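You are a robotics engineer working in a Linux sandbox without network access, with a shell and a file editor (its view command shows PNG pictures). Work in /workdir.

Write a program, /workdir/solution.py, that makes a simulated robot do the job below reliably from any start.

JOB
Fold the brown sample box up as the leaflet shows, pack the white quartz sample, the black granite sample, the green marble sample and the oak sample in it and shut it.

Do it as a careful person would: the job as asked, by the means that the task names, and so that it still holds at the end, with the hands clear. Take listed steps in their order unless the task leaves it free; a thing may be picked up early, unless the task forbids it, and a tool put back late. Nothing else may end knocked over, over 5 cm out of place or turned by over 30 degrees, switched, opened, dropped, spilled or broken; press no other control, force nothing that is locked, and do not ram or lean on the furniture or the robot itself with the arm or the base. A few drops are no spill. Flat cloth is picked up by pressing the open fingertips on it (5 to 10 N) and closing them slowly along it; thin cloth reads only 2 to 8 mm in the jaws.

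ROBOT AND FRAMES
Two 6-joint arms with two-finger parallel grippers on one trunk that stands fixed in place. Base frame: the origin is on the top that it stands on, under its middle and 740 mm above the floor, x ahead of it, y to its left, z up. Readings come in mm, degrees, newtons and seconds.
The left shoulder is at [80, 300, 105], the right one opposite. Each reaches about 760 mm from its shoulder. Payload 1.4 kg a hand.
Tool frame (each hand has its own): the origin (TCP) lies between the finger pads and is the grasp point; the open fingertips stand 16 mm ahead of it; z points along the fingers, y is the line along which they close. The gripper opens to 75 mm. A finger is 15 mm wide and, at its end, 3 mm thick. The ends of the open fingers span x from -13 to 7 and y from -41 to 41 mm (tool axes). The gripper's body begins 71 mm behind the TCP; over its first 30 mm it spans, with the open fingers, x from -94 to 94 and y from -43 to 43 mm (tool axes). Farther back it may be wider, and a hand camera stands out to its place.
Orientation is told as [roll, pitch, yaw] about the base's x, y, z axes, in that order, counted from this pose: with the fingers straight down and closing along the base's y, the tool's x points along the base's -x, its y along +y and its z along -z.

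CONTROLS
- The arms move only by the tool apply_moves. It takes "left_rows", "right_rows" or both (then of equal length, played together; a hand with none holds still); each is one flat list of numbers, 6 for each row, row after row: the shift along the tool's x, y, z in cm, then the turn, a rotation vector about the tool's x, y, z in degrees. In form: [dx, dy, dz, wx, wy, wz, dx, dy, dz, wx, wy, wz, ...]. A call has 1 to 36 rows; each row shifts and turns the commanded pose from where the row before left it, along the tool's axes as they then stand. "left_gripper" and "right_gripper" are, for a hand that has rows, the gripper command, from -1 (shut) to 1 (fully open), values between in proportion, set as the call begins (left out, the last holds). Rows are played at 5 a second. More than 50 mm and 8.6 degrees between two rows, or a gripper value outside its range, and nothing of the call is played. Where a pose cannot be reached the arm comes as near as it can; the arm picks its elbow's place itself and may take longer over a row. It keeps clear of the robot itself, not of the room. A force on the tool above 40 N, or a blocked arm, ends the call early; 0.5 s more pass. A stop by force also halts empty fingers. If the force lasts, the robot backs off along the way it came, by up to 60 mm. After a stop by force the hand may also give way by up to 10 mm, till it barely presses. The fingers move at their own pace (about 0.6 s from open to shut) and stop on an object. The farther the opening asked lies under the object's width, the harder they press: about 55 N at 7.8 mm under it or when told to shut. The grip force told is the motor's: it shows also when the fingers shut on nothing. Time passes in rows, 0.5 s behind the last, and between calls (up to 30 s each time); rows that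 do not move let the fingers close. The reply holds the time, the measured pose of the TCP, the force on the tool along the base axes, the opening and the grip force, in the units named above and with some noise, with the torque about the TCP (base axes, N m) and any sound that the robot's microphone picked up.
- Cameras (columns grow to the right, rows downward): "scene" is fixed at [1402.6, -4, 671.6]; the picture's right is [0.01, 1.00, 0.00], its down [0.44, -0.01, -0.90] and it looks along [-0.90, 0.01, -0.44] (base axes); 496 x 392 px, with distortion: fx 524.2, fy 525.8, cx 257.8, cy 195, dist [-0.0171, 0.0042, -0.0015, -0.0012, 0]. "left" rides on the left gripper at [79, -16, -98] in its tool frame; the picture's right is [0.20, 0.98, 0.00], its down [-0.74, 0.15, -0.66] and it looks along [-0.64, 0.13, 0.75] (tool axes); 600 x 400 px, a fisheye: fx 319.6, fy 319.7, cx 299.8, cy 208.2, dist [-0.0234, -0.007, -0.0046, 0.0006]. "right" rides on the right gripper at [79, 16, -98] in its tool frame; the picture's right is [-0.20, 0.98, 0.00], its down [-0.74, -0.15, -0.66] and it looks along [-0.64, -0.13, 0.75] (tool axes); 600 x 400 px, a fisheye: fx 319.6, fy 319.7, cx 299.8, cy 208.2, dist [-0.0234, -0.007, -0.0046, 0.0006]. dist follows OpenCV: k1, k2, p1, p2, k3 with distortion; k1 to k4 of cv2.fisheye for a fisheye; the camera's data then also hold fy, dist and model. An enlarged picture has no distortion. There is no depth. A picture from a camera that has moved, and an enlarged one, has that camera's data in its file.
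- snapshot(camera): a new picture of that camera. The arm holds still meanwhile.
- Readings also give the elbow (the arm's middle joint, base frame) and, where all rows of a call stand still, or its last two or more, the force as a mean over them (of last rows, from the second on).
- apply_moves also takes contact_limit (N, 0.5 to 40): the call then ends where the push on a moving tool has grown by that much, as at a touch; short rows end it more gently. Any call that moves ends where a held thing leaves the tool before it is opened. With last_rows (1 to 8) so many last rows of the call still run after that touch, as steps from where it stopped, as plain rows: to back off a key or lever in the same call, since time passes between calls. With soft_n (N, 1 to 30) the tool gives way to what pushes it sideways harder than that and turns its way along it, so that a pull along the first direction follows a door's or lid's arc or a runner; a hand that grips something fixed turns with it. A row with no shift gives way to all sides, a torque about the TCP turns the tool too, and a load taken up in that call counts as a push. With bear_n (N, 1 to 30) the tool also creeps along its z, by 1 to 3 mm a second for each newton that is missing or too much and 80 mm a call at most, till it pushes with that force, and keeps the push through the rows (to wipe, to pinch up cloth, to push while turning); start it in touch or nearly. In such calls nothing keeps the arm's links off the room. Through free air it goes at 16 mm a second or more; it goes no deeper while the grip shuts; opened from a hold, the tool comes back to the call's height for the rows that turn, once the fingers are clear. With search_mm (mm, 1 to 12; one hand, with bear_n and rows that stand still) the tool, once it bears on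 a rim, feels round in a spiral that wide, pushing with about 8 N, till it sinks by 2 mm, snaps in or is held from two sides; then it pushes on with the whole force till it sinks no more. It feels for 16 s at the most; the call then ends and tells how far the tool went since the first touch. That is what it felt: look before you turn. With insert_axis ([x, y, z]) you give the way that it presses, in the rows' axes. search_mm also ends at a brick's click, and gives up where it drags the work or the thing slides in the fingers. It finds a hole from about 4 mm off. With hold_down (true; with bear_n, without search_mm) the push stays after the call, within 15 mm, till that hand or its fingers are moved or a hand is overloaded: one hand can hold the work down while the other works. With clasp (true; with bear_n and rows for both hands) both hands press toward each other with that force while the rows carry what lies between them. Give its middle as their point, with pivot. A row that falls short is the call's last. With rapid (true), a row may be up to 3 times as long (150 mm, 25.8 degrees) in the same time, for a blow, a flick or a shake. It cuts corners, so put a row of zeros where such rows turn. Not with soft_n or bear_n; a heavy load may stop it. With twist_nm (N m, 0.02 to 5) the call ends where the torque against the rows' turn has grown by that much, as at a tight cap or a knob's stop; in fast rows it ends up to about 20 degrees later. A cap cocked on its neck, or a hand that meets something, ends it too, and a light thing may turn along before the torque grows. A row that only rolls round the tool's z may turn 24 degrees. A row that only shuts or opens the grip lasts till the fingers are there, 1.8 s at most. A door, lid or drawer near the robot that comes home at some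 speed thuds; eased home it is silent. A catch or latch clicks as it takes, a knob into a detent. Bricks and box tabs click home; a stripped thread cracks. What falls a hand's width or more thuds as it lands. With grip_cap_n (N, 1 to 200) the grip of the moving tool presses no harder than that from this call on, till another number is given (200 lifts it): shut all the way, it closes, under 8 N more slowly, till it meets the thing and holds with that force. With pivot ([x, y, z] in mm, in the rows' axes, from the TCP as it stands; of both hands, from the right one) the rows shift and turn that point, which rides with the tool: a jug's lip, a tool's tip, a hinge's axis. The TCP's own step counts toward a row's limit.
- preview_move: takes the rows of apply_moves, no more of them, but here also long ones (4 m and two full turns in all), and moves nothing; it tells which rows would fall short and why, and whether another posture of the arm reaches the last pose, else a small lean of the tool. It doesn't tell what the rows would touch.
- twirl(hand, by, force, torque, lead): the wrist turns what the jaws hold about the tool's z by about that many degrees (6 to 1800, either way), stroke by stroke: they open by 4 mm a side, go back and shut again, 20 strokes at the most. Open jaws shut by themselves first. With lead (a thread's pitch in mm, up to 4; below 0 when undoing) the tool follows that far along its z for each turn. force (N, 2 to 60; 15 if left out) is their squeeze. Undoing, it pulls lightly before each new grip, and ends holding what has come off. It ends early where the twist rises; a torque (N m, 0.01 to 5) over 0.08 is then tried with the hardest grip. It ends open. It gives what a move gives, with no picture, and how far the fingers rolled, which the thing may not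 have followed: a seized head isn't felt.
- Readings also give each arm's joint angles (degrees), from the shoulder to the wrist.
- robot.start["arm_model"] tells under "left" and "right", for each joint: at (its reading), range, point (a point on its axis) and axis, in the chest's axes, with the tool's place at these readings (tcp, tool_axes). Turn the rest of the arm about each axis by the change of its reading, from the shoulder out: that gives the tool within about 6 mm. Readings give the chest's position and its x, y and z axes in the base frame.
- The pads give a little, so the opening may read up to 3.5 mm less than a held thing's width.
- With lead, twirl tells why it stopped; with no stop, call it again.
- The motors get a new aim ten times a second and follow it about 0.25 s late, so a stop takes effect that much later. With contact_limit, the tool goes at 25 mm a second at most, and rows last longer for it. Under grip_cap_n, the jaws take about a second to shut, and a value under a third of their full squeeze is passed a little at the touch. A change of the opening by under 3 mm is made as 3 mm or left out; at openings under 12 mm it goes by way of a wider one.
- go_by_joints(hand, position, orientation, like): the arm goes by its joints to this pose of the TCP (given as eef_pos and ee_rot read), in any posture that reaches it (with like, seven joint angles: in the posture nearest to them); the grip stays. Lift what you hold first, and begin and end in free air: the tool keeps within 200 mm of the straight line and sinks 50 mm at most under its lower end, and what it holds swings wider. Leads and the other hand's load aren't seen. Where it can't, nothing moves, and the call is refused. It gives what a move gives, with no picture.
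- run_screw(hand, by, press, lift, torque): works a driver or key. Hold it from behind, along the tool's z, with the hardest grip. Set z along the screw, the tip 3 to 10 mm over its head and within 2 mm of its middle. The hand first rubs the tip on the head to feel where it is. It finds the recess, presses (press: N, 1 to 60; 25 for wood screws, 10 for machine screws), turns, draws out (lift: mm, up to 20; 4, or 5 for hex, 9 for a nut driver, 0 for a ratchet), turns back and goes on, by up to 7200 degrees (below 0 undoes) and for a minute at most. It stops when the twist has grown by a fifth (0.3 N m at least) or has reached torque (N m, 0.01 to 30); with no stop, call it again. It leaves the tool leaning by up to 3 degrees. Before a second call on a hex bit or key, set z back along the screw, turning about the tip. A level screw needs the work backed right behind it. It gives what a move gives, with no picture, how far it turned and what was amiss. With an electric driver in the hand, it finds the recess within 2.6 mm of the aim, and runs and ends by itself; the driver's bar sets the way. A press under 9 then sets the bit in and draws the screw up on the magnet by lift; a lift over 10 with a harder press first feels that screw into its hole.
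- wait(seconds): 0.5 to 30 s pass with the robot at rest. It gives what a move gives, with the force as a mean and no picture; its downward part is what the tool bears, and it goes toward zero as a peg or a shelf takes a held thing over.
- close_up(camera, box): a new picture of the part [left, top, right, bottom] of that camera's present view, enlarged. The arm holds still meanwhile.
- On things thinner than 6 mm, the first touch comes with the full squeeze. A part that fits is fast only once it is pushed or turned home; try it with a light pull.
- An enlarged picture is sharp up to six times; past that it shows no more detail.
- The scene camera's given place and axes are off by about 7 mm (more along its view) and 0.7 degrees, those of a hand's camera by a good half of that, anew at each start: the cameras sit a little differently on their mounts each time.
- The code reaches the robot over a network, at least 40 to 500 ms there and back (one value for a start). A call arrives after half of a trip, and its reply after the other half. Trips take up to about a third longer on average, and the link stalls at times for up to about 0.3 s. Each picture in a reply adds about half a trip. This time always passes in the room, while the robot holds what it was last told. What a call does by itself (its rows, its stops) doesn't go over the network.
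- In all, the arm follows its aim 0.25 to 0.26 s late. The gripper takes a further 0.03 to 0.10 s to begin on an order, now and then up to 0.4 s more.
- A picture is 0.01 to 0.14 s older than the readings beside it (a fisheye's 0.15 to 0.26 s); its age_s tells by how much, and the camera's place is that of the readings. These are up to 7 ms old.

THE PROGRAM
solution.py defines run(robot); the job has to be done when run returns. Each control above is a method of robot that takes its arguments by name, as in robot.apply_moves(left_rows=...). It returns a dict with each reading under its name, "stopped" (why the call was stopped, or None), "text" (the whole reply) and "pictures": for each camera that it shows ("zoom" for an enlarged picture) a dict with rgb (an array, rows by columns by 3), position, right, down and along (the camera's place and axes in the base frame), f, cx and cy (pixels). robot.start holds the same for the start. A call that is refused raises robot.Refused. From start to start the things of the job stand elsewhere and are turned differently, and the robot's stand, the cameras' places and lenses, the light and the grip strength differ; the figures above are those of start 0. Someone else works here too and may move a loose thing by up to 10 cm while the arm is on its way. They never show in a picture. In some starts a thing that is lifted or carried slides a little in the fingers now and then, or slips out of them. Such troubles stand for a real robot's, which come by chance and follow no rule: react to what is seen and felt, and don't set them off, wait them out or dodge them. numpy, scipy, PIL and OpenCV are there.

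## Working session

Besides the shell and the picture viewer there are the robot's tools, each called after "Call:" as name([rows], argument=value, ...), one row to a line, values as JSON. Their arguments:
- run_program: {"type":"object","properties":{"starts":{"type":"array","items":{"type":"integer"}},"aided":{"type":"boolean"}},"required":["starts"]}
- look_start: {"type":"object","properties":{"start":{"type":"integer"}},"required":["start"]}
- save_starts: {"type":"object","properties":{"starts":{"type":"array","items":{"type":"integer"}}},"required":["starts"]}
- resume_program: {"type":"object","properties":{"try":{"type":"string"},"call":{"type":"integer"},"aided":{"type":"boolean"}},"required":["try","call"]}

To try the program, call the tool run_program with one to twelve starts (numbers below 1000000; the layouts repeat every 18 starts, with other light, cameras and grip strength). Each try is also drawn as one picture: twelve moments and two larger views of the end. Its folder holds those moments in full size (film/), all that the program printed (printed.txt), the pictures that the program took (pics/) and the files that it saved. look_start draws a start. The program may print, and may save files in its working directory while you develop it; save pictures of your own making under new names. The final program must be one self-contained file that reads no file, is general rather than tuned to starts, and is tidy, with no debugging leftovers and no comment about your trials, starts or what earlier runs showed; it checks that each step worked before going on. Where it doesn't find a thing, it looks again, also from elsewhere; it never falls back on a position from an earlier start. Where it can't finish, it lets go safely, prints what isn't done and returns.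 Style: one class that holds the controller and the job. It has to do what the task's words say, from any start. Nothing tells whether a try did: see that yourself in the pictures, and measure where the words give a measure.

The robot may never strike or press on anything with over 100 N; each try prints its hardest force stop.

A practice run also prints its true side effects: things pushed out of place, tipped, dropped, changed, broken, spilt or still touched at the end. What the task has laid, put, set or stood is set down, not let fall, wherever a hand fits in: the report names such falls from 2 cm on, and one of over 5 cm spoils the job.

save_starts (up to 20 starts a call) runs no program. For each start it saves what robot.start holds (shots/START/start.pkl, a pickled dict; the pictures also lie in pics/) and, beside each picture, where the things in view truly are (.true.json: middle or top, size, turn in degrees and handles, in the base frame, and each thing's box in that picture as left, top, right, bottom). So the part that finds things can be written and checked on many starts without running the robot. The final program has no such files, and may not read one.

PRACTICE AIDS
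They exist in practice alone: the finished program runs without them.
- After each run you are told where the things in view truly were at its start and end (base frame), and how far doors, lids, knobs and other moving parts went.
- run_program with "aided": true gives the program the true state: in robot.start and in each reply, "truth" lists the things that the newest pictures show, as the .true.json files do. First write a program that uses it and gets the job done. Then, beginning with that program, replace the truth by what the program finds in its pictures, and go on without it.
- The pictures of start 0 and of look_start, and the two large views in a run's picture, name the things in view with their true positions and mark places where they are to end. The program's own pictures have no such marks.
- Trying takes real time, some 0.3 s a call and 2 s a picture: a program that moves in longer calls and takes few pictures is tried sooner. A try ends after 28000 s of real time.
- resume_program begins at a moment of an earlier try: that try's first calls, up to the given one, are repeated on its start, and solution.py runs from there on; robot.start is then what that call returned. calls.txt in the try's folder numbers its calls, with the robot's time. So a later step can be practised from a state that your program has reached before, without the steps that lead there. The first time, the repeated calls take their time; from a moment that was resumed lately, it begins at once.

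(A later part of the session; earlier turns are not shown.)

```bash
cd /workdir; cat src/c_pictures.py src/d_motion.py
```

```text
# ------------------------------------------------------------------------------------ pictures

# A picture with its camera's name and joint angles, the camera's place and axes as seen from the fingertips,
# its edge maps, sharp and softened, and which of its pixels are clear of the robot.
Shot = namedtuple('Shot', 'camera picture joints eye axes edges soft clear')
# Points on straight lines: their ways along them, and whether the line is a dark one or a step in colour.
Lines = namedtuple('Lines', 'points ways dark')
Fit = namedtuple('Fit', 'score match shown state certainty')
DIRECTIONS = np.arange(0, 180, 15)
GOOD_MATCH = {'scene': .38, 'left': .24, 'right': .24}
MATCH = .2                                                    # the least share of its lines that a picture of the box shows
FINGER = np.array([(14, -4, 4), (14, 7, 4), (-12, -4, 4), (14, -4, -70), (14, 28, -62), (-95, -4, -62), (-95, 15, -62)])

# What is tracked, as one vector: the errors of both arms' joints and of the scene camera, the box's place,
# its creases' angles, and an error of the camera that holds for one picture only.
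ERRORS = {'left': slice(0, 6), 'right': slice(6, 12), 'scene': slice(12, 18)}
PLACE, ANGLES, JOLT = slice(18, 21), slice(21, 21 + len(CREASES)), slice(-6, None)
FIRST_DOUBTS = np.r_[[1.5, 1, 1, 1.5, 2, 2.5] * 2, 7, 7, 7, .7, .7, .7, 15, 15, 4, [.3] * len(CREASES), .7, .7, .7, .3, .3, .3]


def pixels(picture, rays):
    """Where rays, given along the camera's right, down and view, meet its picture."""
    x, y, z = np.moveaxis(rays, -1, 0)
    scale = 1 / np.maximum(z, 1)
    if picture.get('model') == 'fisheye':
        off = np.hypot(x, y) + 1e-9
        angle = np.minimum(np.arctan2(off, z), 1.4)
        scale = angle * np.polyval([*picture['dist'][::-1], 1], angle ** 2) / off
    return np.stack([picture['cx'] + picture['f'] * scale * x, picture['cy'] + picture.get('fy', picture['f']) * scale * y], -1)


def cells_of(image, spots):
    """The rows and columns of an image that lie nearest to these pixels."""
    return (spots[..., 1] + .5).clip(0, image.shape[-2] - 1).astype(int), (spots[..., 0] + .5).clip(0, image.shape[-1] - 1).astype(int)


def direction_across(ways):
    return np.round(azimuth_of(ways) / 15 + 6).astype(int) % len(DIRECTIONS)


def edge_maps(rgb):
    """How strongly [kind, direction, row, column] a picture shows a step in colour (0) and a dark line (1)."""
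    red, green, blue = np.log(np.moveaxis(rgb, -1, 0) + np.float32(12))
    tones = np.dstack([(red + green + blue) / 3, 1.25 * (red - blue), 4 * (green - .7 * red - .3 * blue)])
    y, x = np.mgrid[-9:10, -9:10]
    maps = np.zeros((2, len(DIRECTIONS), *red.shape), np.uint8)
    for index, (c, s) in enumerate(zip(*cos_sin(DIRECTIONS))):
        off, fade = x * c + y * s, np.exp(-(y * c - x * s) ** 2 / 24.5)
        step, bell = off * np.exp(-off ** 2 / 2.4) * fade, np.exp(-off ** 2 / 6.5) * fade
        line = bell * (off ** 2 - np.average(off ** 2, weights=bell))
        strength = np.stack([length(cv2.filter2D(tones, -1, step / abs(step).sum())) / .045,
                             cv2.filter2D(tones[..., 0], -1, line / abs(line).sum()).clip(0) / .0175])
        maps[:, index] = 255 * (strength / (strength + 1)) ** 2
    return maps


def tints(picture):
    """For each pixel, on a log scale: its brightness, its red over blue and its red over green."""
    red, green, blue = np.log(np.moveaxis(cv2.GaussianBlur(picture['rgb'], (0, 0), 1.5), -1, 0) + np.float32(12))
    return np.stack([(red + green + blue) / 3, red - blue, red - green])


def sample_colours(bright, yellow, red):
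    """Which pixels have the colour of each sample, in the order of SLOTS."""
    return np.array([(bright > 5.05) & (abs(yellow) < .33), bright < 4.15,
                     (red < .05) & (yellow > .1) & (bright < 5.35), (yellow > .75) & (bright > 4.4)])


def looks_like(shares, name, packed):
    """Whether a block with these shares of each colour can be this sample."""
    shares = {other: share for other, share in zip(SLOTS, shares) if other not in packed}
    return max(shares.values()) <= max(shares[name], .2)


def woody(warmth, yellow, red):
    """Which pixels show wood or card, by their warmth against that of the best lit wood."""
    return ((warmth > -.14) | (yellow > .62) & (warmth > -.6)) & (red < .45)


def softened(maps, reach, around):
    """Edge maps that forgive a miss of `reach` cells, less what the grain shows in the cells around."""
    disc = cv2.getStructuringElement(cv2.MORPH_ELLIPSE, (2 * reach + 1,) * 2)
    soft = np.array([[cv2.GaussianBlur(cv2.dilate(part, disc), (0, 0), reach) for part in kind] for kind in maps], np.float32) / 255
    return soft - ndimage.uniform_filter(soft, (1, 1, around, around)) - .02


def along_outline(corners, step):
    """Points spread along an outline's longer sides, and their ways."""
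    corners = np.array([(x, y, 0.) for x, y in corners])
    for start, way in zip(corners, np.roll(corners, -1, 0) - corners):
        count = round(length(way) / step)
        for part in (np.arange(count) + .5) / max(count, 1):
            yield start + part * way, way / length(way)


def flat_lines():
    """The edges, creases and slots of the flat blank on both of its faces, and the panel that each point is on."""
    def on_crease(point, name):
        return name != 'floor' and abs((point[:2] - PANELS[name].crease) @ PANELS[name].outward[:2]) < .1

    rows = [((sign * x, -69.3, CARD), EX, True, 0) for sign in NAME for x in (31, 42, 53)]
    for index, (name, panel) in enumerate(PANELS.items()):
        for point, way in along_outline(panel.outline, 9):
            if not any(on_crease(point, child) for child in CREASES if PANELS[child].parent == name):
                rows += [(point + height * UP, way, on_crease(point, name), index) for height in (0, CARD)]
    *lines, owners = map(np.array, zip(*rows))
    return Lines(*lines), owners


FLAT_LINES, OWNERS = flat_lines()
BOUNDS = np.array([(np.min(panel.outline, 0), np.max(panel.outline, 0)) for panel in PANELS.values()])


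def box_lines(angles, eye):
    """The card's lines in the box's frame, and which of them an eye sees there."""
    axes, shifts = map(np.array, zip(*folded(angles).values()))
    points, ways = dot(axes[OWNERS], FLAT_LINES.points[:, None]) + shifts[OWNERS], dot(axes[OWNERS], FLAT_LINES.ways[:, None])
    flat = np.array([0] + [angles[name] for name in CREASES])[OWNERS] < 25
    lines = Lines(points, ways, FLAT_LINES.dark & flat)
    if eye is None:
        return lines, None
    starts, ends = (points - shifts[:, None]) @ axes, (eye - shifts[:, None]) @ axes
    share = (CARD / 2 - starts[..., 2]) / (ends - starts + 1e-9)[..., 2]
    met = (starts + share[..., None] * (ends - starts))[..., :2]
    hidden = (share > 0) & (share < 1) & (met > BOUNDS[:, :1] - .1).all(-1) & (met < BOUNDS[:, 1:] + .1).all(-1)
    return lines, ~hidden.any(0)


def mount_error(shots, jaws):
    """The shift of a hand's camera that puts the open fingertips where these pictures show them."""
    shot, grey = shots[0], np.max([shot.picture['rgb'] for shot in shots], 0).mean(-1)

    def spots(points, shift=ZERO):
        return pixels(shot.picture, (points - shot.eye - shift) @ shot.axes)

    tips, shown = np.array([(10, side * (jaws / 2 + 1.5), .5) for side in (-1, 1)]), []
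    for tip in tips:
        patch = tip + np.arange(-36, 26, .25)[:, None, None] * UP + np.arange(-18, 18, .25)[:, None] * EY
        view = ndimage.gaussian_filter(ndimage.map_coordinates(grey, spots(patch).T[::-1], order=1).T, 1)
        finger, behind = np.percentile(view[:20], 8), np.median(view[-40:])
        labels = ndimage.label(view < (finger + behind) / 2)[0]
        part = labels == np.bincount(labels[:5].ravel(), labels[:5].ravel() > 0).argmax()
        end = np.flatnonzero(part.sum(1) >= 6).max(initial=0)
        if behind < 1.7 * finger or not 40 < end < len(view) - 8 or part[end - 12].sum() > 40:
            return None
        shown.append(spots(patch[end, part[end - 5]].mean(0)))
    return optimize.least_squares(lambda shift: np.r_[(spots(tips, shift) - shown).ravel() / .6, shift / 3], ZERO).x


def sample_lines():
    corners = mirrored([(SAMPLE / 2, -SAMPLE / 2), (SAMPLE / 2, SAMPLE / 2)])
    rows = [(point + (TRAY_FLOOR + height) * UP, way, False) for point, way in along_outline(corners, 9) for height in (0, SAMPLE_HEIGHT)]
    return Lines(*map(np.array, zip(*rows)))


def square_grid(middle, count, cell):
    steps = cell * np.arange(-count, count + 1)
    return np.stack(np.meshgrid(middle[0] + steps, middle[1] + steps, 0., indexing='ij'), -1)[:, :, 0]


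def peaks_of(merits, places, count, spacing):
    """The indices of the highest merits whose places lie well apart."""
    merits, peaks = merits.copy(), []
    for _ in range(count):
        peaks.append(np.unravel_index(merits.argmax(), merits.shape))
        merits[spacing(places, places[peaks[-1]]) < 1] = -np.inf
    return peaks


def viewpoints(hand, target):
    """Aims from which a hand's camera shows a point above its fingers."""
    axes = np.array([tool(heading, lean, azimuth_of(FOOT[hand] - target)) for heading in range(0, 360, 30) for lean in (0, 15, 30)])
    return stacked([Aim(target - turn @ [82 - .34 * far, -16 * SIDE[hand], .94 * far - 114], turn, 75.) for turn in axes for far in (215, 265)])


class BoxPacker:
    """The controller and the job. A step that fails raises RuntimeError."""

    def __init__(self, robot):
        self.robot = robot
        self.reading = robot.start
        self.offset = {camera: np.zeros(6) for camera in ERRORS}
        self.mount = {hand: ZERO for hand in HANDS}
        self.place, self.angles = np.array([-999., 0, 0]), dict.fromkeys(CREASES, 0.)
        self.doubts = np.diag(FIRST_DOUBTS ** 2)
        self.locked, self.samples, self.packed, self.carrying = False, {}, [], None
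        self.lenses, self.tray = {}, np.zeros(CELLS.shape[:2], bool)
        self.to_thing = self.to_tall = self.to_void = np.full(CELLS.shape[:2], 999.)
        self.worker, self.holding, self.level, self.rehearsal = None, None, 0., None
        self.sent = {hand: self.read(hand) for hand in HANDS}
        self.aim = {hand: Aim(*self.sent[hand], 75.) for hand in HANDS}
        self.heard, self.squeeze, self.tries = '', FULL_GRIP, Counter()

    # -------------------------------------------------------------------------------- moving

    def call(self, control, **arguments):
        reply = getattr(self.robot, control)(**arguments)
        if 'left_eef_pos' in reply:
            self.reading = reply
        self.heard += ''.join(line for line in reply['text'].split('\n') if line.startswith('heard'))
        return reply

    def read(self, hand):
        """The fingertips' pose as the motors tell it."""
        axes = Rotation.from_euler('xyz', self.reading[f'{hand}_ee_rot'], degrees=True).as_matrix() @ DOWN
        return np.array(self.reading[f'{hand}_eef_pos'], float) + axes @ TIP, axes

    def joints(self, hand):
        return inverse(hand, *self.read(hand)) + self.offset[hand]

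    def pose(self, hand):
        return forward(hand, self.joints(hand))

    def jaws(self, hand):
        return self.reading[f'{hand}_opening']

    def felt(self, hand):
        """The force that the fingertips exert, from how far the soft joints trail their command."""
        joints = inverse(hand, *self.read(hand))
        torque = STIFFNESS * np.radians(inverse(hand, *self.sent[hand]) - joints)
        weight = np.array([1, 1, 1, 4, 4, 4.])
        return np.linalg.lstsq(levers(hand, joints)[0] * weight[:, None], torque * weight, rcond=None)[0]

    def resync(self, hand):
        """In free air: gives the arm a known command, from which the rows count on."""
        tip, axes = self.read(hand)
        tip = tip + 10 * UP
        self.call('go_by_joints', hand=hand, position=(tip - axes @ TIP).tolist(),
                  orientation=Rotation.from_matrix(axes @ DOWN).as_euler('xyz', degrees=True).tolist())
        self.sent[hand] = tip, axes
        self.aim[hand] = Aim(*self.pose(hand), self.aim[hand].jaws)

    def move(self, ways, mm=30., still=0):
        """Takes the hands through their lists of aims together, by at most `mm` a row."""
        steps = {hand: [] for hand in ways}
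        for index in range(max(map(len, ways.values()))):
            legs = {hand: (self.aim[hand], way[min(index, len(way) - 1)]) for hand, way in ways.items()}
            turns = {hand: turn_of(a.axes.T @ b.axes) for hand, (a, b) in legs.items()}
            count = int(np.ceil(max(max(length(b.tip - a.tip) / mm, length(turns[hand]) / 8, length(b.push - a.push) / 3.5, .5)
                                    for hand, (a, b) in legs.items())))
            for hand, (a, b) in legs.items():
                steps[hand] += [Aim(a.tip + t * (b.tip - a.tip), a.axes @ turn_by(t * turns[hand]), b.jaws,
                                    a.push + t * (b.push - a.push), a.twist + t * (b.twist - a.twist))
                                for t in np.arange(1, count + 1) / count]
                self.aim[hand] = b
        poses = {}
        for hand, aims in steps.items():
            aims = stacked(aims + aims[-1:] * still)
            joints = joints_for(hand, aims)
            if spare(joints).min() < -8:
                self.aim.update({hand: Aim(*self.pose(hand), self.jaws(hand)) for hand in ways})
                raise RuntimeError(f'the {hand} hand does not reach')
            asked = bent(hand, joints, aims.push, aims.twist) - self.offset[hand]
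            poses[hand] = list(zip(*forward(hand, np.clip(asked, LOW + 1, HIGH - 1))))
        self.play(poses)

    def play(self, poses):
        """Sends poses as rows. The jaws get the opening of the hands' last aims."""
        index, count = 0, len(next(iter(poses.values())))
        while index < count:
            rows, reached = {hand: [] for hand in poses}, []
            while index < count and len(reached) < 36:
                shifts, turns = {}, {}
                for hand in poses:
                    (tip, axes), (next_tip, next_axes) = self.sent[hand], poses[hand][index]
                    shifts[hand] = (next_tip - next_axes @ TIP - tip + axes @ TIP) @ axes
                    turns[hand] = turn_of(axes.T @ next_axes)
                parts = 1 + int(max(max(length(shifts[hand]) / 49, length(turns[hand]) / 8.5) for hand in poses))
                for hand in poses:
                    tip, axes = self.sent[hand]
                    rows[hand] += [*(shifts[hand] / parts / 10), *(turns[hand] / parts)]
                    next_axes = axes @ turn_by(turns[hand] / parts)
                    self.sent[hand] = tip + axes @ shifts[hand] / parts + (next_axes - axes) @ TIP, next_axes
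                reached.append(index)
                index += parts == 1
            reply = self.call('apply_moves', grip_cap_n=self.squeeze,
                              **{f'{hand}_rows': np.round(rows[hand], 4).tolist() for hand in poses},
                              **{f'{hand}_gripper': float(np.clip(self.aim[hand].jaws / 37.5 - 1, -1, 1)) for hand in poses})
            trouble = reply['stopped'] or 'short by' in reply['text'] and 'a move fell short'
            if trouble:
                self.sent = {hand: self.read(hand) for hand in HANDS}
                if 'left the tool' not in trouble or self.carrying:
                    self.aim = {hand: Aim(*self.pose(hand), self.aim[hand].jaws) for hand in HANDS}
                    raise RuntimeError(trouble)
                index = reached[int(re.search(r'row (\d+)|$', trouble).group(1) or len(reached)) - 1]
```

```bash
cd /workdir; cat src/e_see.py
```

```text
    # -------------------------------------------------------------------------------- seeing

    def state(self):
        return np.r_[(*self.offset.values(), self.place, [self.angles[name] for name in CREASES], np.zeros(6))]

    def camera(self, shot, state=None):
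        """The true place and axes of the camera that took a picture."""
        state = self.state() if state is None else state
        errors, jolt = state[ERRORS[shot.camera]], state[JOLT]
        if shot.camera == 'scene':
            return shot.eye + errors[:3], turn_by(errors[3:]) @ shot.axes
        tip, axes = forward(shot.camera, shot.joints + errors)
        axes = turn_by(jolt[3:]) @ axes
        return tip + jolt[:3] + axes @ (shot.eye + self.mount[shot.camera]), axes @ shot.axes

    def spots(self, shot, points, state=None):
        eye, axes = self.camera(shot, state)
        return pixels(shot.picture, (points - eye) @ axes)

    def shot_of(self, camera, picture):
        tip, axes = self.read(camera) if camera in HANDS else (ZERO, np.eye(3))
        edges = edge_maps(picture['rgb'])
        shot = Shot(camera, picture, inverse(camera, tip, axes) if camera in HANDS else None, (picture['position'] - tip) @ axes,
                    axes.T @ np.stack([picture[key] for key in ('right', 'down', 'along')], 1),
                    edges, softened(edges, 2, 41).astype(np.float16), np.zeros(edges.shape[2:], np.uint8))
        shot.clear[4:-4, 4:-4] = 1
        if camera in HANDS:
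            cv2.circle(shot.clear, (round(picture['cx']), round(picture['cy'])), 400, 0, 160)
            shot.clear[335:] = 0
            for side in (1, -1):
                corners = (FINGER + self.jaws(camera) / 2 * EY) * [1, side, 1]
                cv2.fillConvexPoly(shot.clear, cv2.convexHull(pixels(picture, (corners - shot.eye) @ shot.axes).astype(np.int32)), 0)
        eye, axes = self.camera(shot)
        for hand in set(HANDS) - {camera}:
            rays = (balls(hand, self.joints(hand), self.jaws(hand)) - eye) @ axes
            for ray, radius in zip(rays, RADII):
                if ray[2] > .3 * length(ray):
                    cv2.circle(shot.clear, pixels(picture, ray).astype(int).tolist(), int(picture['f'] * (radius + 5) / length(ray)), 0, -1)
        return shot

    def snap(self, camera, points=None):
        """A new picture. That of the scene camera is enlarged on these points, or on the box."""
        if camera in HANDS:
            return self.shot_of(camera, self.call('snapshot', camera=camera)['pictures'][camera])
        spots = self.spots(self.lenses[camera], self.in_room(Aim(card_points(self.angles)[1], np.eye(3))).tip if points is None else points)
        size = self.lenses[camera].clear.shape[::-1]
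        box = np.r_[(spots.min(0) - 12).clip(0, np.subtract(size, 40)), (spots.max(0) + 12).clip(40, size)]
        return self.shot_of(camera, self.call('close_up', camera=camera, box=box.tolist())['pictures']['zoom'])

    def sighting(self, shot, state):
        """The card's lines as a picture should show them, and how much each point counts."""
        axes, origin = frame_of(state[PLACE])
        lines, seen = box_lines(dict(zip(CREASES, state[ANGLES])), (self.camera(shot, state)[0] - origin) @ axes)
        spots, ahead = self.spots(shot, np.stack([lines.points, lines.points + lines.ways]) @ axes.T + origin, state)
        return Lines(spots, ahead - spots, lines.dark), seen * shot.clear[cells_of(shot.clear, spots)] * length(ahead - spots).clip(max=1)

    def slopes(self, shot, state):
        """How the pixels of the card's lines move with each tracked number: [point, 2, number]."""
        def spots(state):
            axes, origin = frame_of(state[PLACE])
            return self.spots(shot, box_lines(dict(zip(CREASES, state[ANGLES])), None)[0].points @ axes.T + origin, state)

        return np.stack([spots(state + .01 * unit) for unit in np.eye(len(state))], -1) / .01 - spots(state)[..., None] / .01

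    def snapped(self, shot, state, slopes, reaches):
        """Draws the card's lines onto the edges nearby. Gives the state, how well it matches and what the picture tells."""
        start, prior = self.state(), np.linalg.inv(self.doubts)
        for reach in reaches:
            lines, weights = self.sighting(shot, state)
            used, offs = weights > 0, np.arange(-reach, reach + .1, .5)
            normals = (lines.ways[:, ::-1] * [-1, 1] / (length(lines.ways)[:, None] + 1e-9))[used]
            probes = lines.points[used, None] + normals[:, None] * offs[:, None]
            layers = (lines.dark * len(DIRECTIONS) + direction_across(lines.ways))[used, None] + 0 * offs
            found = ndimage.map_coordinates(shot.edges.reshape(-1, *shot.clear.shape), [layers, probes[..., 1], probes[..., 0]], float, 1)
            found *= shot.clear[cells_of(shot.clear, probes)] / 255
            best = (found * np.exp(-(offs / reach) ** 2 / 2.9)).argmax(1)
            strength = found[np.arange(len(best)), best] * (abs(offs[best]) < reach) * weights[used]
            rows, step = dot(np.swapaxes(slopes[used], 1, 2), normals[:, None]), 0 * state
            for _ in range(4):
                trust = strength / (1 + ((offs[best] - rows @ step) / max(1, reach / 4)) ** 2) ** 1.5 / 4
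                told = rows.T * trust @ rows
                step = np.linalg.solve(told + prior, rows.T @ (trust * offs[best]) + prior @ (start - state))
            state = state + step
        matched = strength @ np.exp(-(offs[best] - rows @ step) ** 2 / 2)
        return Fit(matched - (state - start) @ prior @ (state - start) / 2, matched / (weights.sum() + 10), weights.sum(), state, told + prior)

    def aligned(self, shot):
        """The best fit of the box to a picture, sought among all states that the present doubts allow."""
        state = self.state()
        slopes, (lines, weights) = self.slopes(shot, state), self.sighting(shot, state)
        used = weights > 0
        guesses = np.random.default_rng(0).multivariate_normal(0 * state, 1.2 * self.doubts, 4000, method='cholesky')
        cells = cells_of(shot.clear, lines.points[used] + np.moveaxis(slopes[used] @ guesses.T, -1, 0))
        scores = shot.soft[(1 * lines.dark[used], direction_across(lines.ways[used]), *cells)] * shot.clear[cells] @ weights[used]
        starts = [state, *(state + guesses[np.argsort(-scores)[:6]])]
        state = max((self.snapped(shot, start, slopes, (9, 6, 4)) for start in starts), key=lambda fit: fit.score).state
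        return self.snapped(shot, state, self.slopes(shot, state), (4, 3, 3))

    def take_in(self, fit):
        self.offset = {camera: fit.state[part] for camera, part in ERRORS.items()}
        self.place, self.angles = fit.state[PLACE], dict(zip(CREASES, fit.state[ANGLES]))
        self.doubts[:-6, :-6] = np.linalg.inv(fit.certainty)[:-6, :-6]

    def outline_scores(self, shot, lines, middle, count, cell, yaws):
        """How well level lines match a picture [yaw, x, y], with their frame at each cell of a square around `middle`."""
        rim = int(length(lines.points[:, :2]).max() / cell) + 1
        grid = square_grid(middle, count + rim, cell)
        edges = np.array([[cv2.dilate(part, np.ones((3, 3))) for part in kind] for kind in shot.edges])
        scores, heights = np.zeros((len(yaws), 2 * count + 1, 2 * count + 1), np.float32), np.round(lines.points[:, 2] / 8)
        for height in np.unique(heights):
            level = Lines(*(field[heights == height] for field in lines))
            spots, along_x, along_y = self.spots(shot, grid + level.points[:, 2].mean() * UP + np.array([ZERO, EX, EY])[:, None, None])
            ways = np.array([c * (along_x - spots) + s * (along_y - spots) for c, s in zip(*cos_sin(DIRECTIONS))])
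            cells = cells_of(shot.clear, spots)
            maps = softened(edges[(slice(None), direction_across(ways), *cells)], 1, int(105 / cell)) * shot.clear[cells] * length(ways).clip(max=1).astype(np.float32)
            for score, yaw in zip(scores, yaws):
                corners = np.round(level.points @ turn_by(yaw * UP).T / cell).astype(int) + rim
                directions = np.round((azimuth_of(level.ways) + yaw) / 15).astype(int) % len(DIRECTIONS)
                for (x, y, _), direction, dark in zip(corners, directions, level.dark):
                    score += maps[int(dark), direction, x:x + 2 * count + 1, y:y + 2 * count + 1]
        return scores

    def blocks_in(self, shot, middle, reach):
        """The blocks of a sample's size that a picture shows near a point: their places and their shares of each colour."""
        yaws, count = np.arange(0, 90, 3.), int(reach / 2)
        grid, scores = square_grid(middle, count, 2), self.outline_scores(shot, sample_lines(), middle, count, 2, yaws)
        cells = cells_of(shot.clear, self.spots(shot, square_grid(middle, count + 9, 2) + (TRAY_FLOOR + SAMPLE_HEIGHT) * UP))
        colours = (sample_colours(*tints(shot.picture)) * shot.clear)[(slice(None), *cells)]
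        shares = ndimage.uniform_filter(1. * colours, (1, 19, 19))[:, 9:-9, 9:-9]
        merits = scores.max(0) * shares.sum(0).clip(0, .7) ** .5
        return [(np.array([*grid[cell][:2], yaws[scores[(slice(None), *cell)].argmax()]]), shares[(slice(None), *cell)])
                for cell in peaks_of(merits, grid, 6, lambda a, b: length(a - b) / SAMPLE) if merits[cell] > 3.5]

    def map_table(self, shots):
        """Maps what stands on the table and where it ends. What no picture shows is kept off as a low thing."""
        views = []
        for hand in HANDS:
            own = [(shot, cells_of(shot.clear, self.spots(shot, CELLS))) for shot in shots if shot.camera == hand]
            bright, yellow, red = np.stack([tints(shot.picture)[(slice(None), *cells)] for shot, cells in own], 1)
            far = np.array([np.where(shot.clear[cells], length(CELLS - self.camera(shot)[0]), 999) for shot, cells in own])
            views.append([far, bright + yellow - np.percentile((bright + yellow)[far < 750], 90), yellow, red])
        far, warmth, yellow, red = np.concatenate(views, 1)
        shown, patch = far < 750, np.ones((3, 3))
        other = np.array([ndimage.binary_dilation(ndimage.binary_opening(part, patch)) for part in shown & ~woody(warmth, yellow, red)])
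        table = ndimage.binary_opening((shown & ~other).any(0), patch)
        table |= (length(CELLS[..., None, :2] - MOUNTS[:, :2]) < MOUNTS[:, 2] + 25).any(-1)
        blue = np.take_along_axis(shown & (yellow < .12) & (warmth < -.45), far.argmin(0)[None], 0)[0]
        self.tray = ndimage.binary_fill_holes(ndimage.binary_closing(ndimage.binary_opening(blue, patch[:2, :2]), patch, 3))
        dark = shown.any(0) & ~(shown & ((warmth > -.42) | (red > .45))).any(0)
        void = ndimage.binary_dilation(ndimage.binary_opening(dark & ~self.tray, patch, 3), patch, 2) & ~table
        tall = ndimage.binary_opening(shown.any(0) & ~table & ~void & ~self.tray, patch)
        self.to_void, self.to_tall = distances_to(void), distances_to(tall)
        self.to_thing = distances_to(ndimage.binary_opening(~table & ~void, patch) | self.tray)

    # -------------------------------------------------------------------------------- looking

    def doubt(self, part, by):
        index = np.arange(len(self.doubts))[part]
        self.doubts[index, index] += np.square(by)

    def worth(self, shot, creases):
        """How much a picture tells of the box's place, and of the angles of these creases."""
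        state, bent_state = self.state(), self.state()
        bent_state[ANGLES] += 4 * np.isin(CREASES, creases)
        lines, weights = self.sighting(shot, state)
        (x, y), (along_x, along_y) = (self.sighting(shot, bent_state)[0].points - lines.points).T, lines.ways.T
        return np.sqrt(weights.sum()) + 2 * np.sqrt(weights @ abs(x * along_y - y * along_x).clip(max=3))

    def view(self, target, creases=None, hands=HANDS, shunned=()):
        """Takes a picture of a point (of the box, if creases are given), from elsewhere than the shunned ones."""
        options, (axes, origin) = [], frame_of(self.place)
        for hand in hands:
            aims = viewpoints(hand, target)
            joints = joints_for(hand, aims)
            middles = balls(hand, joints, 75.)
            rooms = np.min([3 * spare(joints), self.gap_to_things(middles), gap_to_box((middles - origin) @ axes, RADII, self.angles),
                            gap_between_arms(middles, bulk(OTHER[hand], REST[OTHER[hand]])[1]), np.full(len(joints), 30)], 0)
            for index in np.flatnonzero(rooms > ENOUGH):
                shot = self.lenses[hand]._replace(joints=joints[index] - self.offset[hand])
                eye = self.camera(shot)[0]
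                merit = 30 * (eye - target)[2] / length(eye - target) if creases is None else self.worth(shot, creases)
                merit += min([length(eye - self.camera(old)[0]) for old in shunned] + [160]) / 8 + rooms[index] / 3
                options.append((merit - length(joints[index] - self.joints(hand)) / 50, hand, picked(aims, index)))
        if not options:
            raise RuntimeError('no camera gets a view')
        _, hand, aim = max(options, key=lambda option: option[0])
        self.go_to({hand: aim})
        return self.snap(hand)

    def view_box(self, creases=(), **options):
        wanted = np.isin(list(PANELS), creases)[OWNERS]
        points = box_lines(self.angles, None)[0].points
        target = .7 * points[wanted].mean(0) + .3 * points.mean(0) if wanted.any() else points.mean(0) / 2
        return self.view(self.in_room(Aim(target, np.eye(3))).tip, creases, **options)

    def follow(self, shots):
        """Corrects what is tracked by the pictures that match it, and gives their fits."""
        fits = []
        for shot in shots:
            self.doubt(ERRORS[shot.camera], .1 * (shot.camera in HANDS))
            fits.append(self.aligned(shot))
            if fits[-1].match > MATCH:
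                self.take_in(fits[-1])
        return fits

    def locate_box(self, shots, middle, reach):
        """The likeliest places of the box around a point."""
        yaws, count = np.arange(-180, 180, 3.), int(reach / 5)
        lines, seen = box_lines(self.angles, 999 * UP)
        lines, scores = Lines(*(field[seen & (abs(lines.ways[:, 2]) < .15)] for field in lines)), 0
        for shot in shots:
            bright, yellow, red = tints(shot.picture)
            wood = cv2.morphologyEx(np.uint8(woody(bright + yellow - 5.7, yellow, red)), cv2.MORPH_CLOSE, np.ones((9, 9)))
            found = self.outline_scores(shot._replace(clear=shot.clear * cv2.erode(wood, np.ones((9, 9)))), lines, middle, count, 5, yaws)
            scores = scores + ndimage.maximum_filter(found, (3, 9, 9), mode='wrap').clip(0) ** 2 + found / 10
        places = square_grid(middle, count, 5) + yaws[:, None, None, None] * UP
        return [places[index] for index in peaks_of(scores, places, 4, lambda a, b: apart(a, b) / 60)]

    def settle_on(self, guesses, shots):
        """Takes the guess at the box's place that fits the pictures best, and tells whether it fits them well."""
        offset, angles, doubts, outcomes = self.offset, self.angles, self.doubts, []
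        for guess in guesses:
            self.offset, self.place, self.angles, self.doubts = offset, guess, angles, doubts.copy()
            self.doubt(PLACE, FIRST_DOUBTS[PLACE])
            fits = [fit for fit in self.follow(shots) if fit.match > MATCH]
            outcomes.append((sum(fit.score for fit in fits), len(fits), self.offset, self.place, self.angles, self.doubts))
        _, count, self.offset, self.place, self.angles, self.doubts = max(outcomes, key=lambda outcome: outcome[0])
        if count <= len(shots) / 2:
            self.offset, self.angles, self.doubts = offset, angles, doubts
        return count > len(shots) / 2

    def survey(self):
        """Pictures of the table all round, from the hands held high and from the scene camera."""
        shots = []
        for swings in ((0, 0), (-45, 15), (-85, 25), (25, -85), (15, -45)):
            self.go_to({hand: drawn_in(hand, swing) for hand, swing in zip(HANDS, swings)})
            shots += [self.snap(hand) for hand, swing in zip(HANDS, swings) if swing <= 0]
        self.go_to({})
        return shots + [self.snap('scene', np.array([(0, 300, 0), (0, -480, 0), (300, -480, 0), (560, -100, 0), (560, 200, 0)]))]

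    def find_box(self, shots):
        """Finds the box from these pictures and from nearer ones, which it adds to them."""
        for turn in range(3):
            guesses, views = self.locate_box(shots[-12:], (250, 0), 400), []
            self.place = guesses[turn]
            for hand in ('left', 'left', 'right', 'right'):
                with suppress(RuntimeError):
                    views.append(self.view_box(hands=[hand], shunned=views))
            shots += views
            for hand in HANDS:
                error = mount_error([shot for shot in shots if shot.camera == hand], self.robot.start[f'{hand}_opening'])
                self.mount[hand] = self.mount[hand] if error is None else error
            if self.settle_on(guesses, views + [self.snap('scene')]):
                return
        raise RuntimeError('the box is not to be seen')

    def measure(self, creases, shots):
        """Finds the angles of these creases, each by trying them all. Tells whether the pictures leave no doubt."""
        jolts, sure = [fit.state[JOLT] for fit in self.follow(shots)], True
        for name in creases:
            angles, scores = np.arange(-9, 140, 3.), []
            for self.angles[name] in angles:
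                scores.append(0.)
                for shot, jolt in zip(shots, jolts):
                    lines, weights = self.sighting(shot, np.r_[self.state()[:-6], jolt])
                    scores[-1] += shot.soft[(1 * lines.dark, direction_across(lines.ways), *cells_of(shot.clear, lines.points))] @ weights
            self.angles[name] = angles[np.argmax(scores)]
            sure &= max(scores) > np.max(scores, where=abs(angles - self.angles[name]) > 15, initial=-99) + 2
            self.doubt(ANGLES.start + CREASES.index(name), 3)
        return sure

    def track(self, shots):
        """Follows the box in these pictures. Where they do not show it as they should, it is sought around its place."""
        known = self.offset, self.place, self.angles, self.doubts.copy()
        if any(fit.shown > 40 and fit.match < GOOD_MATCH[shot.camera] for shot, fit in zip(shots, self.follow(shots))):
            guesses = [known[1], self.place]
            self.offset, self.place, self.angles, self.doubts = known
            wide = self.snap('scene', self.place * [1, 1, 0] + 380 * toward(np.arange(0, 360, 45)))
            self.settle_on(guesses + self.locate_box(shots + [wide], self.place, 130), shots + [wide])

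    def inspect(self, creases):
        """Measures where the box is and how these creases stand."""
        self.doubt(PLACE, (3, 3, 2))
        self.doubt([ANGLES.start + CREASES.index(name) for name in creases], 6)
        self.angles, shots = dict(self.angles), []
        for turn in range(3):
            shots.append(self.view_box(creases, shunned=shots[1:]))
            if not turn:
                shots.insert(0, self.snap('scene'))
                self.track(shots)
            if self.measure(creases, shots):
                break

    def find_samples(self, names):
        """Finds these samples. Polished stone can glare white, so it looks from more sides till each shows its own colour."""
        known = [self.samples[name] for name in names if name in self.samples]
        middle, blocks, shots = np.mean(known, 0) * [1, 1, 0] if known else self.tray_middle(), [], []
        for turn in range(6):
            target = middle + 20 * UP + (turn > 2) * 110 * toward(120 * turn)
            with suppress(RuntimeError):
                shots.append(self.view(target, shunned=shots))
                for place, shares in self.blocks_in(shots[-1], target, 170):
                    same = [block for block in blocks if length((block[0] - place)[:2]) < 30]
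                    if same:
                        same[0][1][:] = min(same[0][1][0], shares[0]), *np.maximum(same[0][1], shares)[1:]
                    elif gap_to_box(((place * [1, 1, 0] - frame_of(self.place)[1]) @ frame_of(self.place)[0])[None], 0, self.angles) > 20:
                        blocks.append((place, shares))
            if len(blocks) >= len(names):
                shares = np.array([block[1] for block in blocks]).T[[list(SLOTS).index(name) for name in names]]
                rows, columns = optimize.linear_sum_assignment(np.sqrt(shares.clip(0)), True)
                if shares[rows, columns].min() > .2:
                    self.samples.update({name: blocks[column][0] for name, column in zip(names, columns)})
                    return shots
        raise RuntimeError('a sample is not to be seen')

    def tray_middle(self):
        labels = ndimage.label(self.tray & (length(CELLS - [200, 0, 0]) < 560))[0]
        if not labels.any():
            raise RuntimeError('the tray is not to be seen')
        return CELLS[labels == 1 + np.bincount(labels.ravel())[1:].argmax()].mean(0)
```

```bash
cd /workdir; cat src/f_plan.py
```

```text
    # -------------------------------------------------------------------------------- finding room

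    def in_room(self, aim):
        return carried(aim, *frame_of(self.place))

    def gap_to_things(self, middles):
        """An arm's least gap to the robot and to what stands on the table, but for the box."""
        tips = middles[..., FIRST_FINGER:FIRST_FINGER + 2, :]
        gaps = [gap_to_robot(middles), gap_to_table(middles), np.where(tips[..., 2] < 16, looked_up(self.to_void, tips), 999).min(-1)]
        for field, height in ((self.to_thing, LOW_THINGS), (self.to_tall, TALL_THINGS)):
            aside, above = looked_up(field, middles[..., 2:, :]), middles[..., 2:, 2] - height
            gaps.append((np.hypot(aside.clip(0), above.clip(0)) + np.maximum(aside, above).clip(max=0) - RADII[2:]).min(-1))
        return np.min(gaps, 0)

    def gap_round_box(self, places, angles, creases=()):
        """The box's least gap, at each of these places, to things and to the table's edge; and that to the robot's
        mounts of the card that stands up or hangs on these creases."""
        flat, points = card_points(angles)
        axes, origin = frame_of(places)
        placed = origin[:, None] + points @ np.swapaxes(axes, 1, 2)
        borne = length(flat[:, :2] - [0, 10]) < 120
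        high = placed[:, (points[:, 2] > 5) | [hangs_on(name, creases) for name in POINT_OWNERS], None, :2]
        return np.min([np.where(points[:, 2] < LOW_THINGS + 20, looked_up(self.to_thing, placed), looked_up(self.to_tall, placed)).min(1),
                       looked_up(self.to_void, placed[:, borne]).min(1),
                       (length(high - MOUNTS[:, :2]) - MOUNTS[:, 2]).min((1, 2), initial=999)], 0)

    def ways_to(self, hand, goal):
        """Joint paths [way, step, joint] from a hand's aim to a goal, what each costs, and the arm's balls."""
        first, last, rest = (joints_for(hand, aim) for aim in (self.aim[hand], goal, REST[hand]))
        middle, swing = (first + last) / 2, np.arange(6) == 0
        paths, costs = [], []
        for via, rise in product((middle, np.where(swing, first, last), np.where(swing, last, first), rest), (0, 7, 15, 26, 40)):
            lift = np.array([0, -rise, 0, 0, 0, 0])
            corners = np.array([first, first + lift, via + lift, last + lift, last])
            covered = np.r_[0, np.cumsum(length(np.diff(corners, axis=0)) + 1e-3)]
            paths.append(np.stack([np.interp(np.linspace(0, covered[-1], 121), covered, joint) for joint in corners.T], 1))
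            costs.append(covered[-1] / 50)
        paths = np.array(paths)
        middles = balls(hand, paths[:, ::4], max(self.jaws(hand), goal.jaws))
        axes, origin = frame_of(self.place)
        gaps = np.minimum(self.gap_to_things(middles), gap_to_box((middles - origin) @ axes, RADII, self.angles))
        tips = middles[:, :, FIRST_FINGER]
        wanted = np.min([gaps[:, end] + length(tips - tips[:, end]) / 5 for end in ([0], [-1])], 0).clip(max=22)
        return paths, np.array(costs) + (wanted - gaps).max(1).clip(0), middles

    def travel(self, goals):
        """Takes hands through free air to their aims, by the shortest of some ways that keep clear of everything.
        Tells whether there was one."""
        options, goals = {}, {hand: goal for hand, goal in goals.items() if length(goal.tip - self.aim[hand].tip) > .1}
        if not goals:
            return True
        for hand in HANDS:
            if hand in goals:
                options[hand] = self.ways_to(hand, goals[hand])
            else:
                options[hand] = None, np.zeros(1), bulk(hand, self.aim[hand])[2][None, None]
        (_, left_costs, left), (_, right_costs, right) = options.values()
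        gaps = np.array([gap_between_arms(way, right) for way in left])
        wanted = np.minimum(gaps[0, 0, [0, -1]].min() - 1, 15)
        costs = left_costs[:, None] + right_costs + 4 * (wanted - gaps.min(-1)).clip(0)
        if not costs.min() < 45:
            return False
        chosen = dict(zip(HANDS, np.unravel_index(costs.argmin(), costs.shape)))
        poses = {hand: forward(hand, options[hand][0][chosen[hand]]) for hand in goals}
        rows = np.max([np.maximum(length(np.diff(tips, axis=0)) / 42, length(turn_of(np.swapaxes(axes[1:], 1, 2) @ axes[:-1])) / 7)
                       for tips, axes in poses.values()], 0).cumsum()
        picks = np.searchsorted(rows, np.linspace(0, rows[-1], 2 + int(rows[-1]))[1:-1]).tolist() + [119]
        self.move({hand: [Aim(tips[k + 1], axes[k + 1], goals[hand].jaws) for k in picks[:-1]] + [goals[hand]]
                   for hand, (tips, axes) in poses.items()}, mm=50, still=2)
        return True

    def go_to(self, goals):
        """Takes hands to their aims. One that has none, and does not hold the box, goes to its rest."""
        rests = {hand: REST[hand]._replace(jaws=self.aim[hand].jaws) for hand in HANDS if not self.holding or hand == self.worker}
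        if not self.travel({**rests, **goals}):
            for hand in 2 * list(rests):
                self.travel({hand: rests[hand]})
            if not self.travel(goals):
                raise RuntimeError('there is no free way for the hands')

    def rehearse(self, step, angles):
        """The aims [style, aim] that a step's manoeuvre would go through, and the ways to hold the box for it."""
        present, self.angles, aims = self.angles, angles, {}
        for hand, styles in step.styles.items():
            ways = []
            for style in styles:
                self.rehearsal = []
                step.script(*style)
                ways.append(stacked(self.rehearsal))
            aims[hand] = stacked(ways)
        self.angles, self.rehearsal = present, None
        return Plan(step, angles, aims, step.holds and step.holds(angles))

    def room_of(self, hand, ways, place):
        """The room that a hand has along each of these ways in the box's frame, and its balls as asked for."""
        ways = carried(ways, *frame_of(place))
        room = 3 * spare(joints_for(hand, ways)).min(-1)
        near = np.flatnonzero(room > -15)
        reach, standing, asked = bulk(hand, picked(ways, near))
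        room[near] = np.min([3 * reach, self.gap_to_things(standing), gap_to_robot(asked) + 5], 0).min(-1, initial=AMPLE)
        return room, dict(zip(near, np.stack([standing, asked], 1)))

    def choose(self, plan, place):
        """The hand, the style and the hold that leave the most room for a step with the box at this place."""
        best = Choice(-15., None, None, None, None)
        for hand, aims in plan.aims.items():
            rooms, bulks = self.room_of(hand, aims, place)
            if plan.holds and rooms.max() > best.room:
                push = max(aims.push[0] * [1, 1, 0], key=length)
                holds = bearing(plan.holds, push)
                hold_rooms, hold_bulks = self.room_of(OTHER[hand], holds, place)
            for style in np.argsort(-rooms)[:3]:
                room, hold = rooms[style], None
                if plan.holds and room > best.room:
                    good = np.flatnonzero(hold_rooms > max(best.room, min(room, hold_rooms.max()) - 20))
                    if not len(good):
                        continue
                    held = np.array([hold_bulks[index][:, -1:] for index in good])
                    close = np.argsort(length(bulks[style][1, :, FIRST_HAND] - held[:, 1, 0, FIRST_HAND].mean(0)))[:12:2]
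                    gaps = np.minimum(gap_between_arms(bulks[style][:, close], held).min((1, 2)), hold_rooms[good])
                    hold = good[gaps.argmax()]
                    room = min(room, gaps.max(), gap_between_arms(bulks[style], hold_bulks[hold][:, -1:]).min())
                if room > best.room:
                    best = Choice(room, hand, plan.step.styles[hand][style], picked(aims, style), plan.holds and picked(plan.holds, hold))
        return best

    def room_for(self, plan, place):
        return min(self.choose(plan, place).room, self.gap_round_box(place[None], plan.angles, plan.step.result)[0])

    def reach_at(self, places, plan, moments=6):
        """A quick upper bound of the room that a step has at each of these places."""
        axes, origin = frame_of(places[:, None])
        best = np.full(len(places), -99.)
        for hand, aims in plan.aims.items():
            for style in range(len(aims.tip)):
                rooms = np.full(len(places), AMPLE)
                for moment in np.linspace(0, aims.tip.shape[1] - 1, moments).astype(int):
                    left = rooms > best.clip(0)
                    aim = carried(picked(aims, (style, moment)), axes[left, 0], origin[left, 0])
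                    rooms[left] = np.minimum(rooms[left], 3 * spare(joints_for(hand, aim)))
                best = np.maximum(best, np.where(rooms > 0, rooms, -99))
        return best

    def handles(self):
        """The walls by which the box can be taken."""
        return [FRONT] if self.locked else [90 - 90 * sign for sign, name in NAME.items() if self.angles[f'{name} side'] > 55]

    def moving_plan(self, goal):
        if self.handles():
            script, styles = self.carry, list(product(self.handles(), (1, -1), (0, 20, 35, 50) if self.locked else (0, 12, 25)))
        else:
            script, styles = self.drag, list(product((0, 170), range(0, 360, 45), (90, -90)))
        return self.rehearse(Step('move the box', partial(script, goal), dict.fromkeys(HANDS, styles), None, {}), self.angles)

    def slides_freely(self, goal):
        gaps = self.gap_round_box(self.place + shift_to(goal, self.place) * np.linspace(0, 1, 25)[:, None], self.angles)
        return gaps.min() > min(gaps[0] - 6, 0)

    def places_in_reach(self):
        """Where the box can be slid to, and how many steps of the grid each place is away. Flat card cannot be turned."""
        places = PLACES if self.handles() else PLACES[:, :, :1] * [1, 1, 0] + self.place[2] * UP
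        listed = places.reshape(-1, 3)
        free = self.gap_round_box(listed, self.angles).reshape(places.shape[:3]) > 7
        free[free] = self.reach_at(places[free], self.moving_plan(self.place), 1) > 15
        steps = np.where(free, apart(places, self.place) / 20, 999)
        seeds = [index for index in np.argsort(steps, None)[:60] if self.slides_freely(listed[index])]
        steps.flat[np.setdiff1d(np.arange(steps.size), seeds)] = 999
        stride = length(np.indices((3, 3, 3)).T - 1.)
        for _ in range(70):
            steps = np.where(free, ndimage.grey_erosion(np.pad(steps, [(0, 0), (0, 0), (1, 1)], 'wrap'), structure=-stride)[..., 1:-1], 999)
        return places[steps < 999], steps[steps < 999]

    def find_place(self, plans):
        """A place for the box that serves the first of these steps and as many of those after it as can be, and its merit."""
        (places, steps), bounds, shortlists = self.places_in_reach(), AMPLE, []
        for plan in plans:
            bounds = np.minimum(bounds, self.gap_round_box(places, plan.angles, plan.step.result))
            places, steps, bounds = places[bounds > 0], steps[bounds > 0], bounds[bounds > 0]
            bounds = np.minimum(bounds, self.reach_at(places, plan))
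            places, steps, bounds = places[bounds > 0], steps[bounds > 0], bounds[bounds > 0]
            if not len(places):
                break
            shortlists.append((places, bounds, 2 * len(shortlists) - steps / (8 if self.handles() else 1.5)))
        best, found = -99, None
        for count, (places, bounds, merits) in reversed(list(enumerate(shortlists, 1))):
            order, hopes = list(plans[:count]), bounds.clip(max=ENOUGH + 4) + merits
            for _ in range(150 if count > 1 else 400):
                hopes[bounds.clip(max=ENOUGH) + merits < best + .5] = -99
                index = hopes.argmax()
                if hopes[index] <= -99:
                    break
                room, least = min(bounds[index], ENOUGH), max(best - merits[index], LEAST)
                for turn, plan in enumerate(order):
                    room = min(room, self.choose(plan, places[index]).room)
                    if room <= least:
                        order.insert(0, order.pop(turn))
                        break
                else:
                    best, found = room + merits[index], places[index]
                hopes -= (ENOUGH - room) / 2 * np.exp(-(apart(places, places[index]) / 50) ** 2)
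                hopes[index] = -99
        return found, best

    def move_toward(self, goal):
        """A plan that slides the box to a goal, or as far along the way there as one grip allows."""
        (places, steps), way = self.places_in_reach(), [goal if self.handles() else np.r_[goal[:2], self.place[2]]]
        while len(places):
            gaps = apart(places, way[-1])
            before = np.where((gaps > 1) & (gaps < 36), steps + .99 * gaps / 20, 999)
            if before.min() >= steps[gaps < 1].min(initial=998) + .01:
                break
            way.append(places[before.argmin()])
        for least in (ENOUGH, LEAST):
            for stop in way:
                if apart(stop, self.place) > min(30, apart(way[0], self.place) - 1) and self.slides_freely(stop):
                    plan = self.moving_plan(stop)
                    if self.choose(plan, self.place).room >= least:
                        return plan
        raise RuntimeError('no hand can move the box')
```

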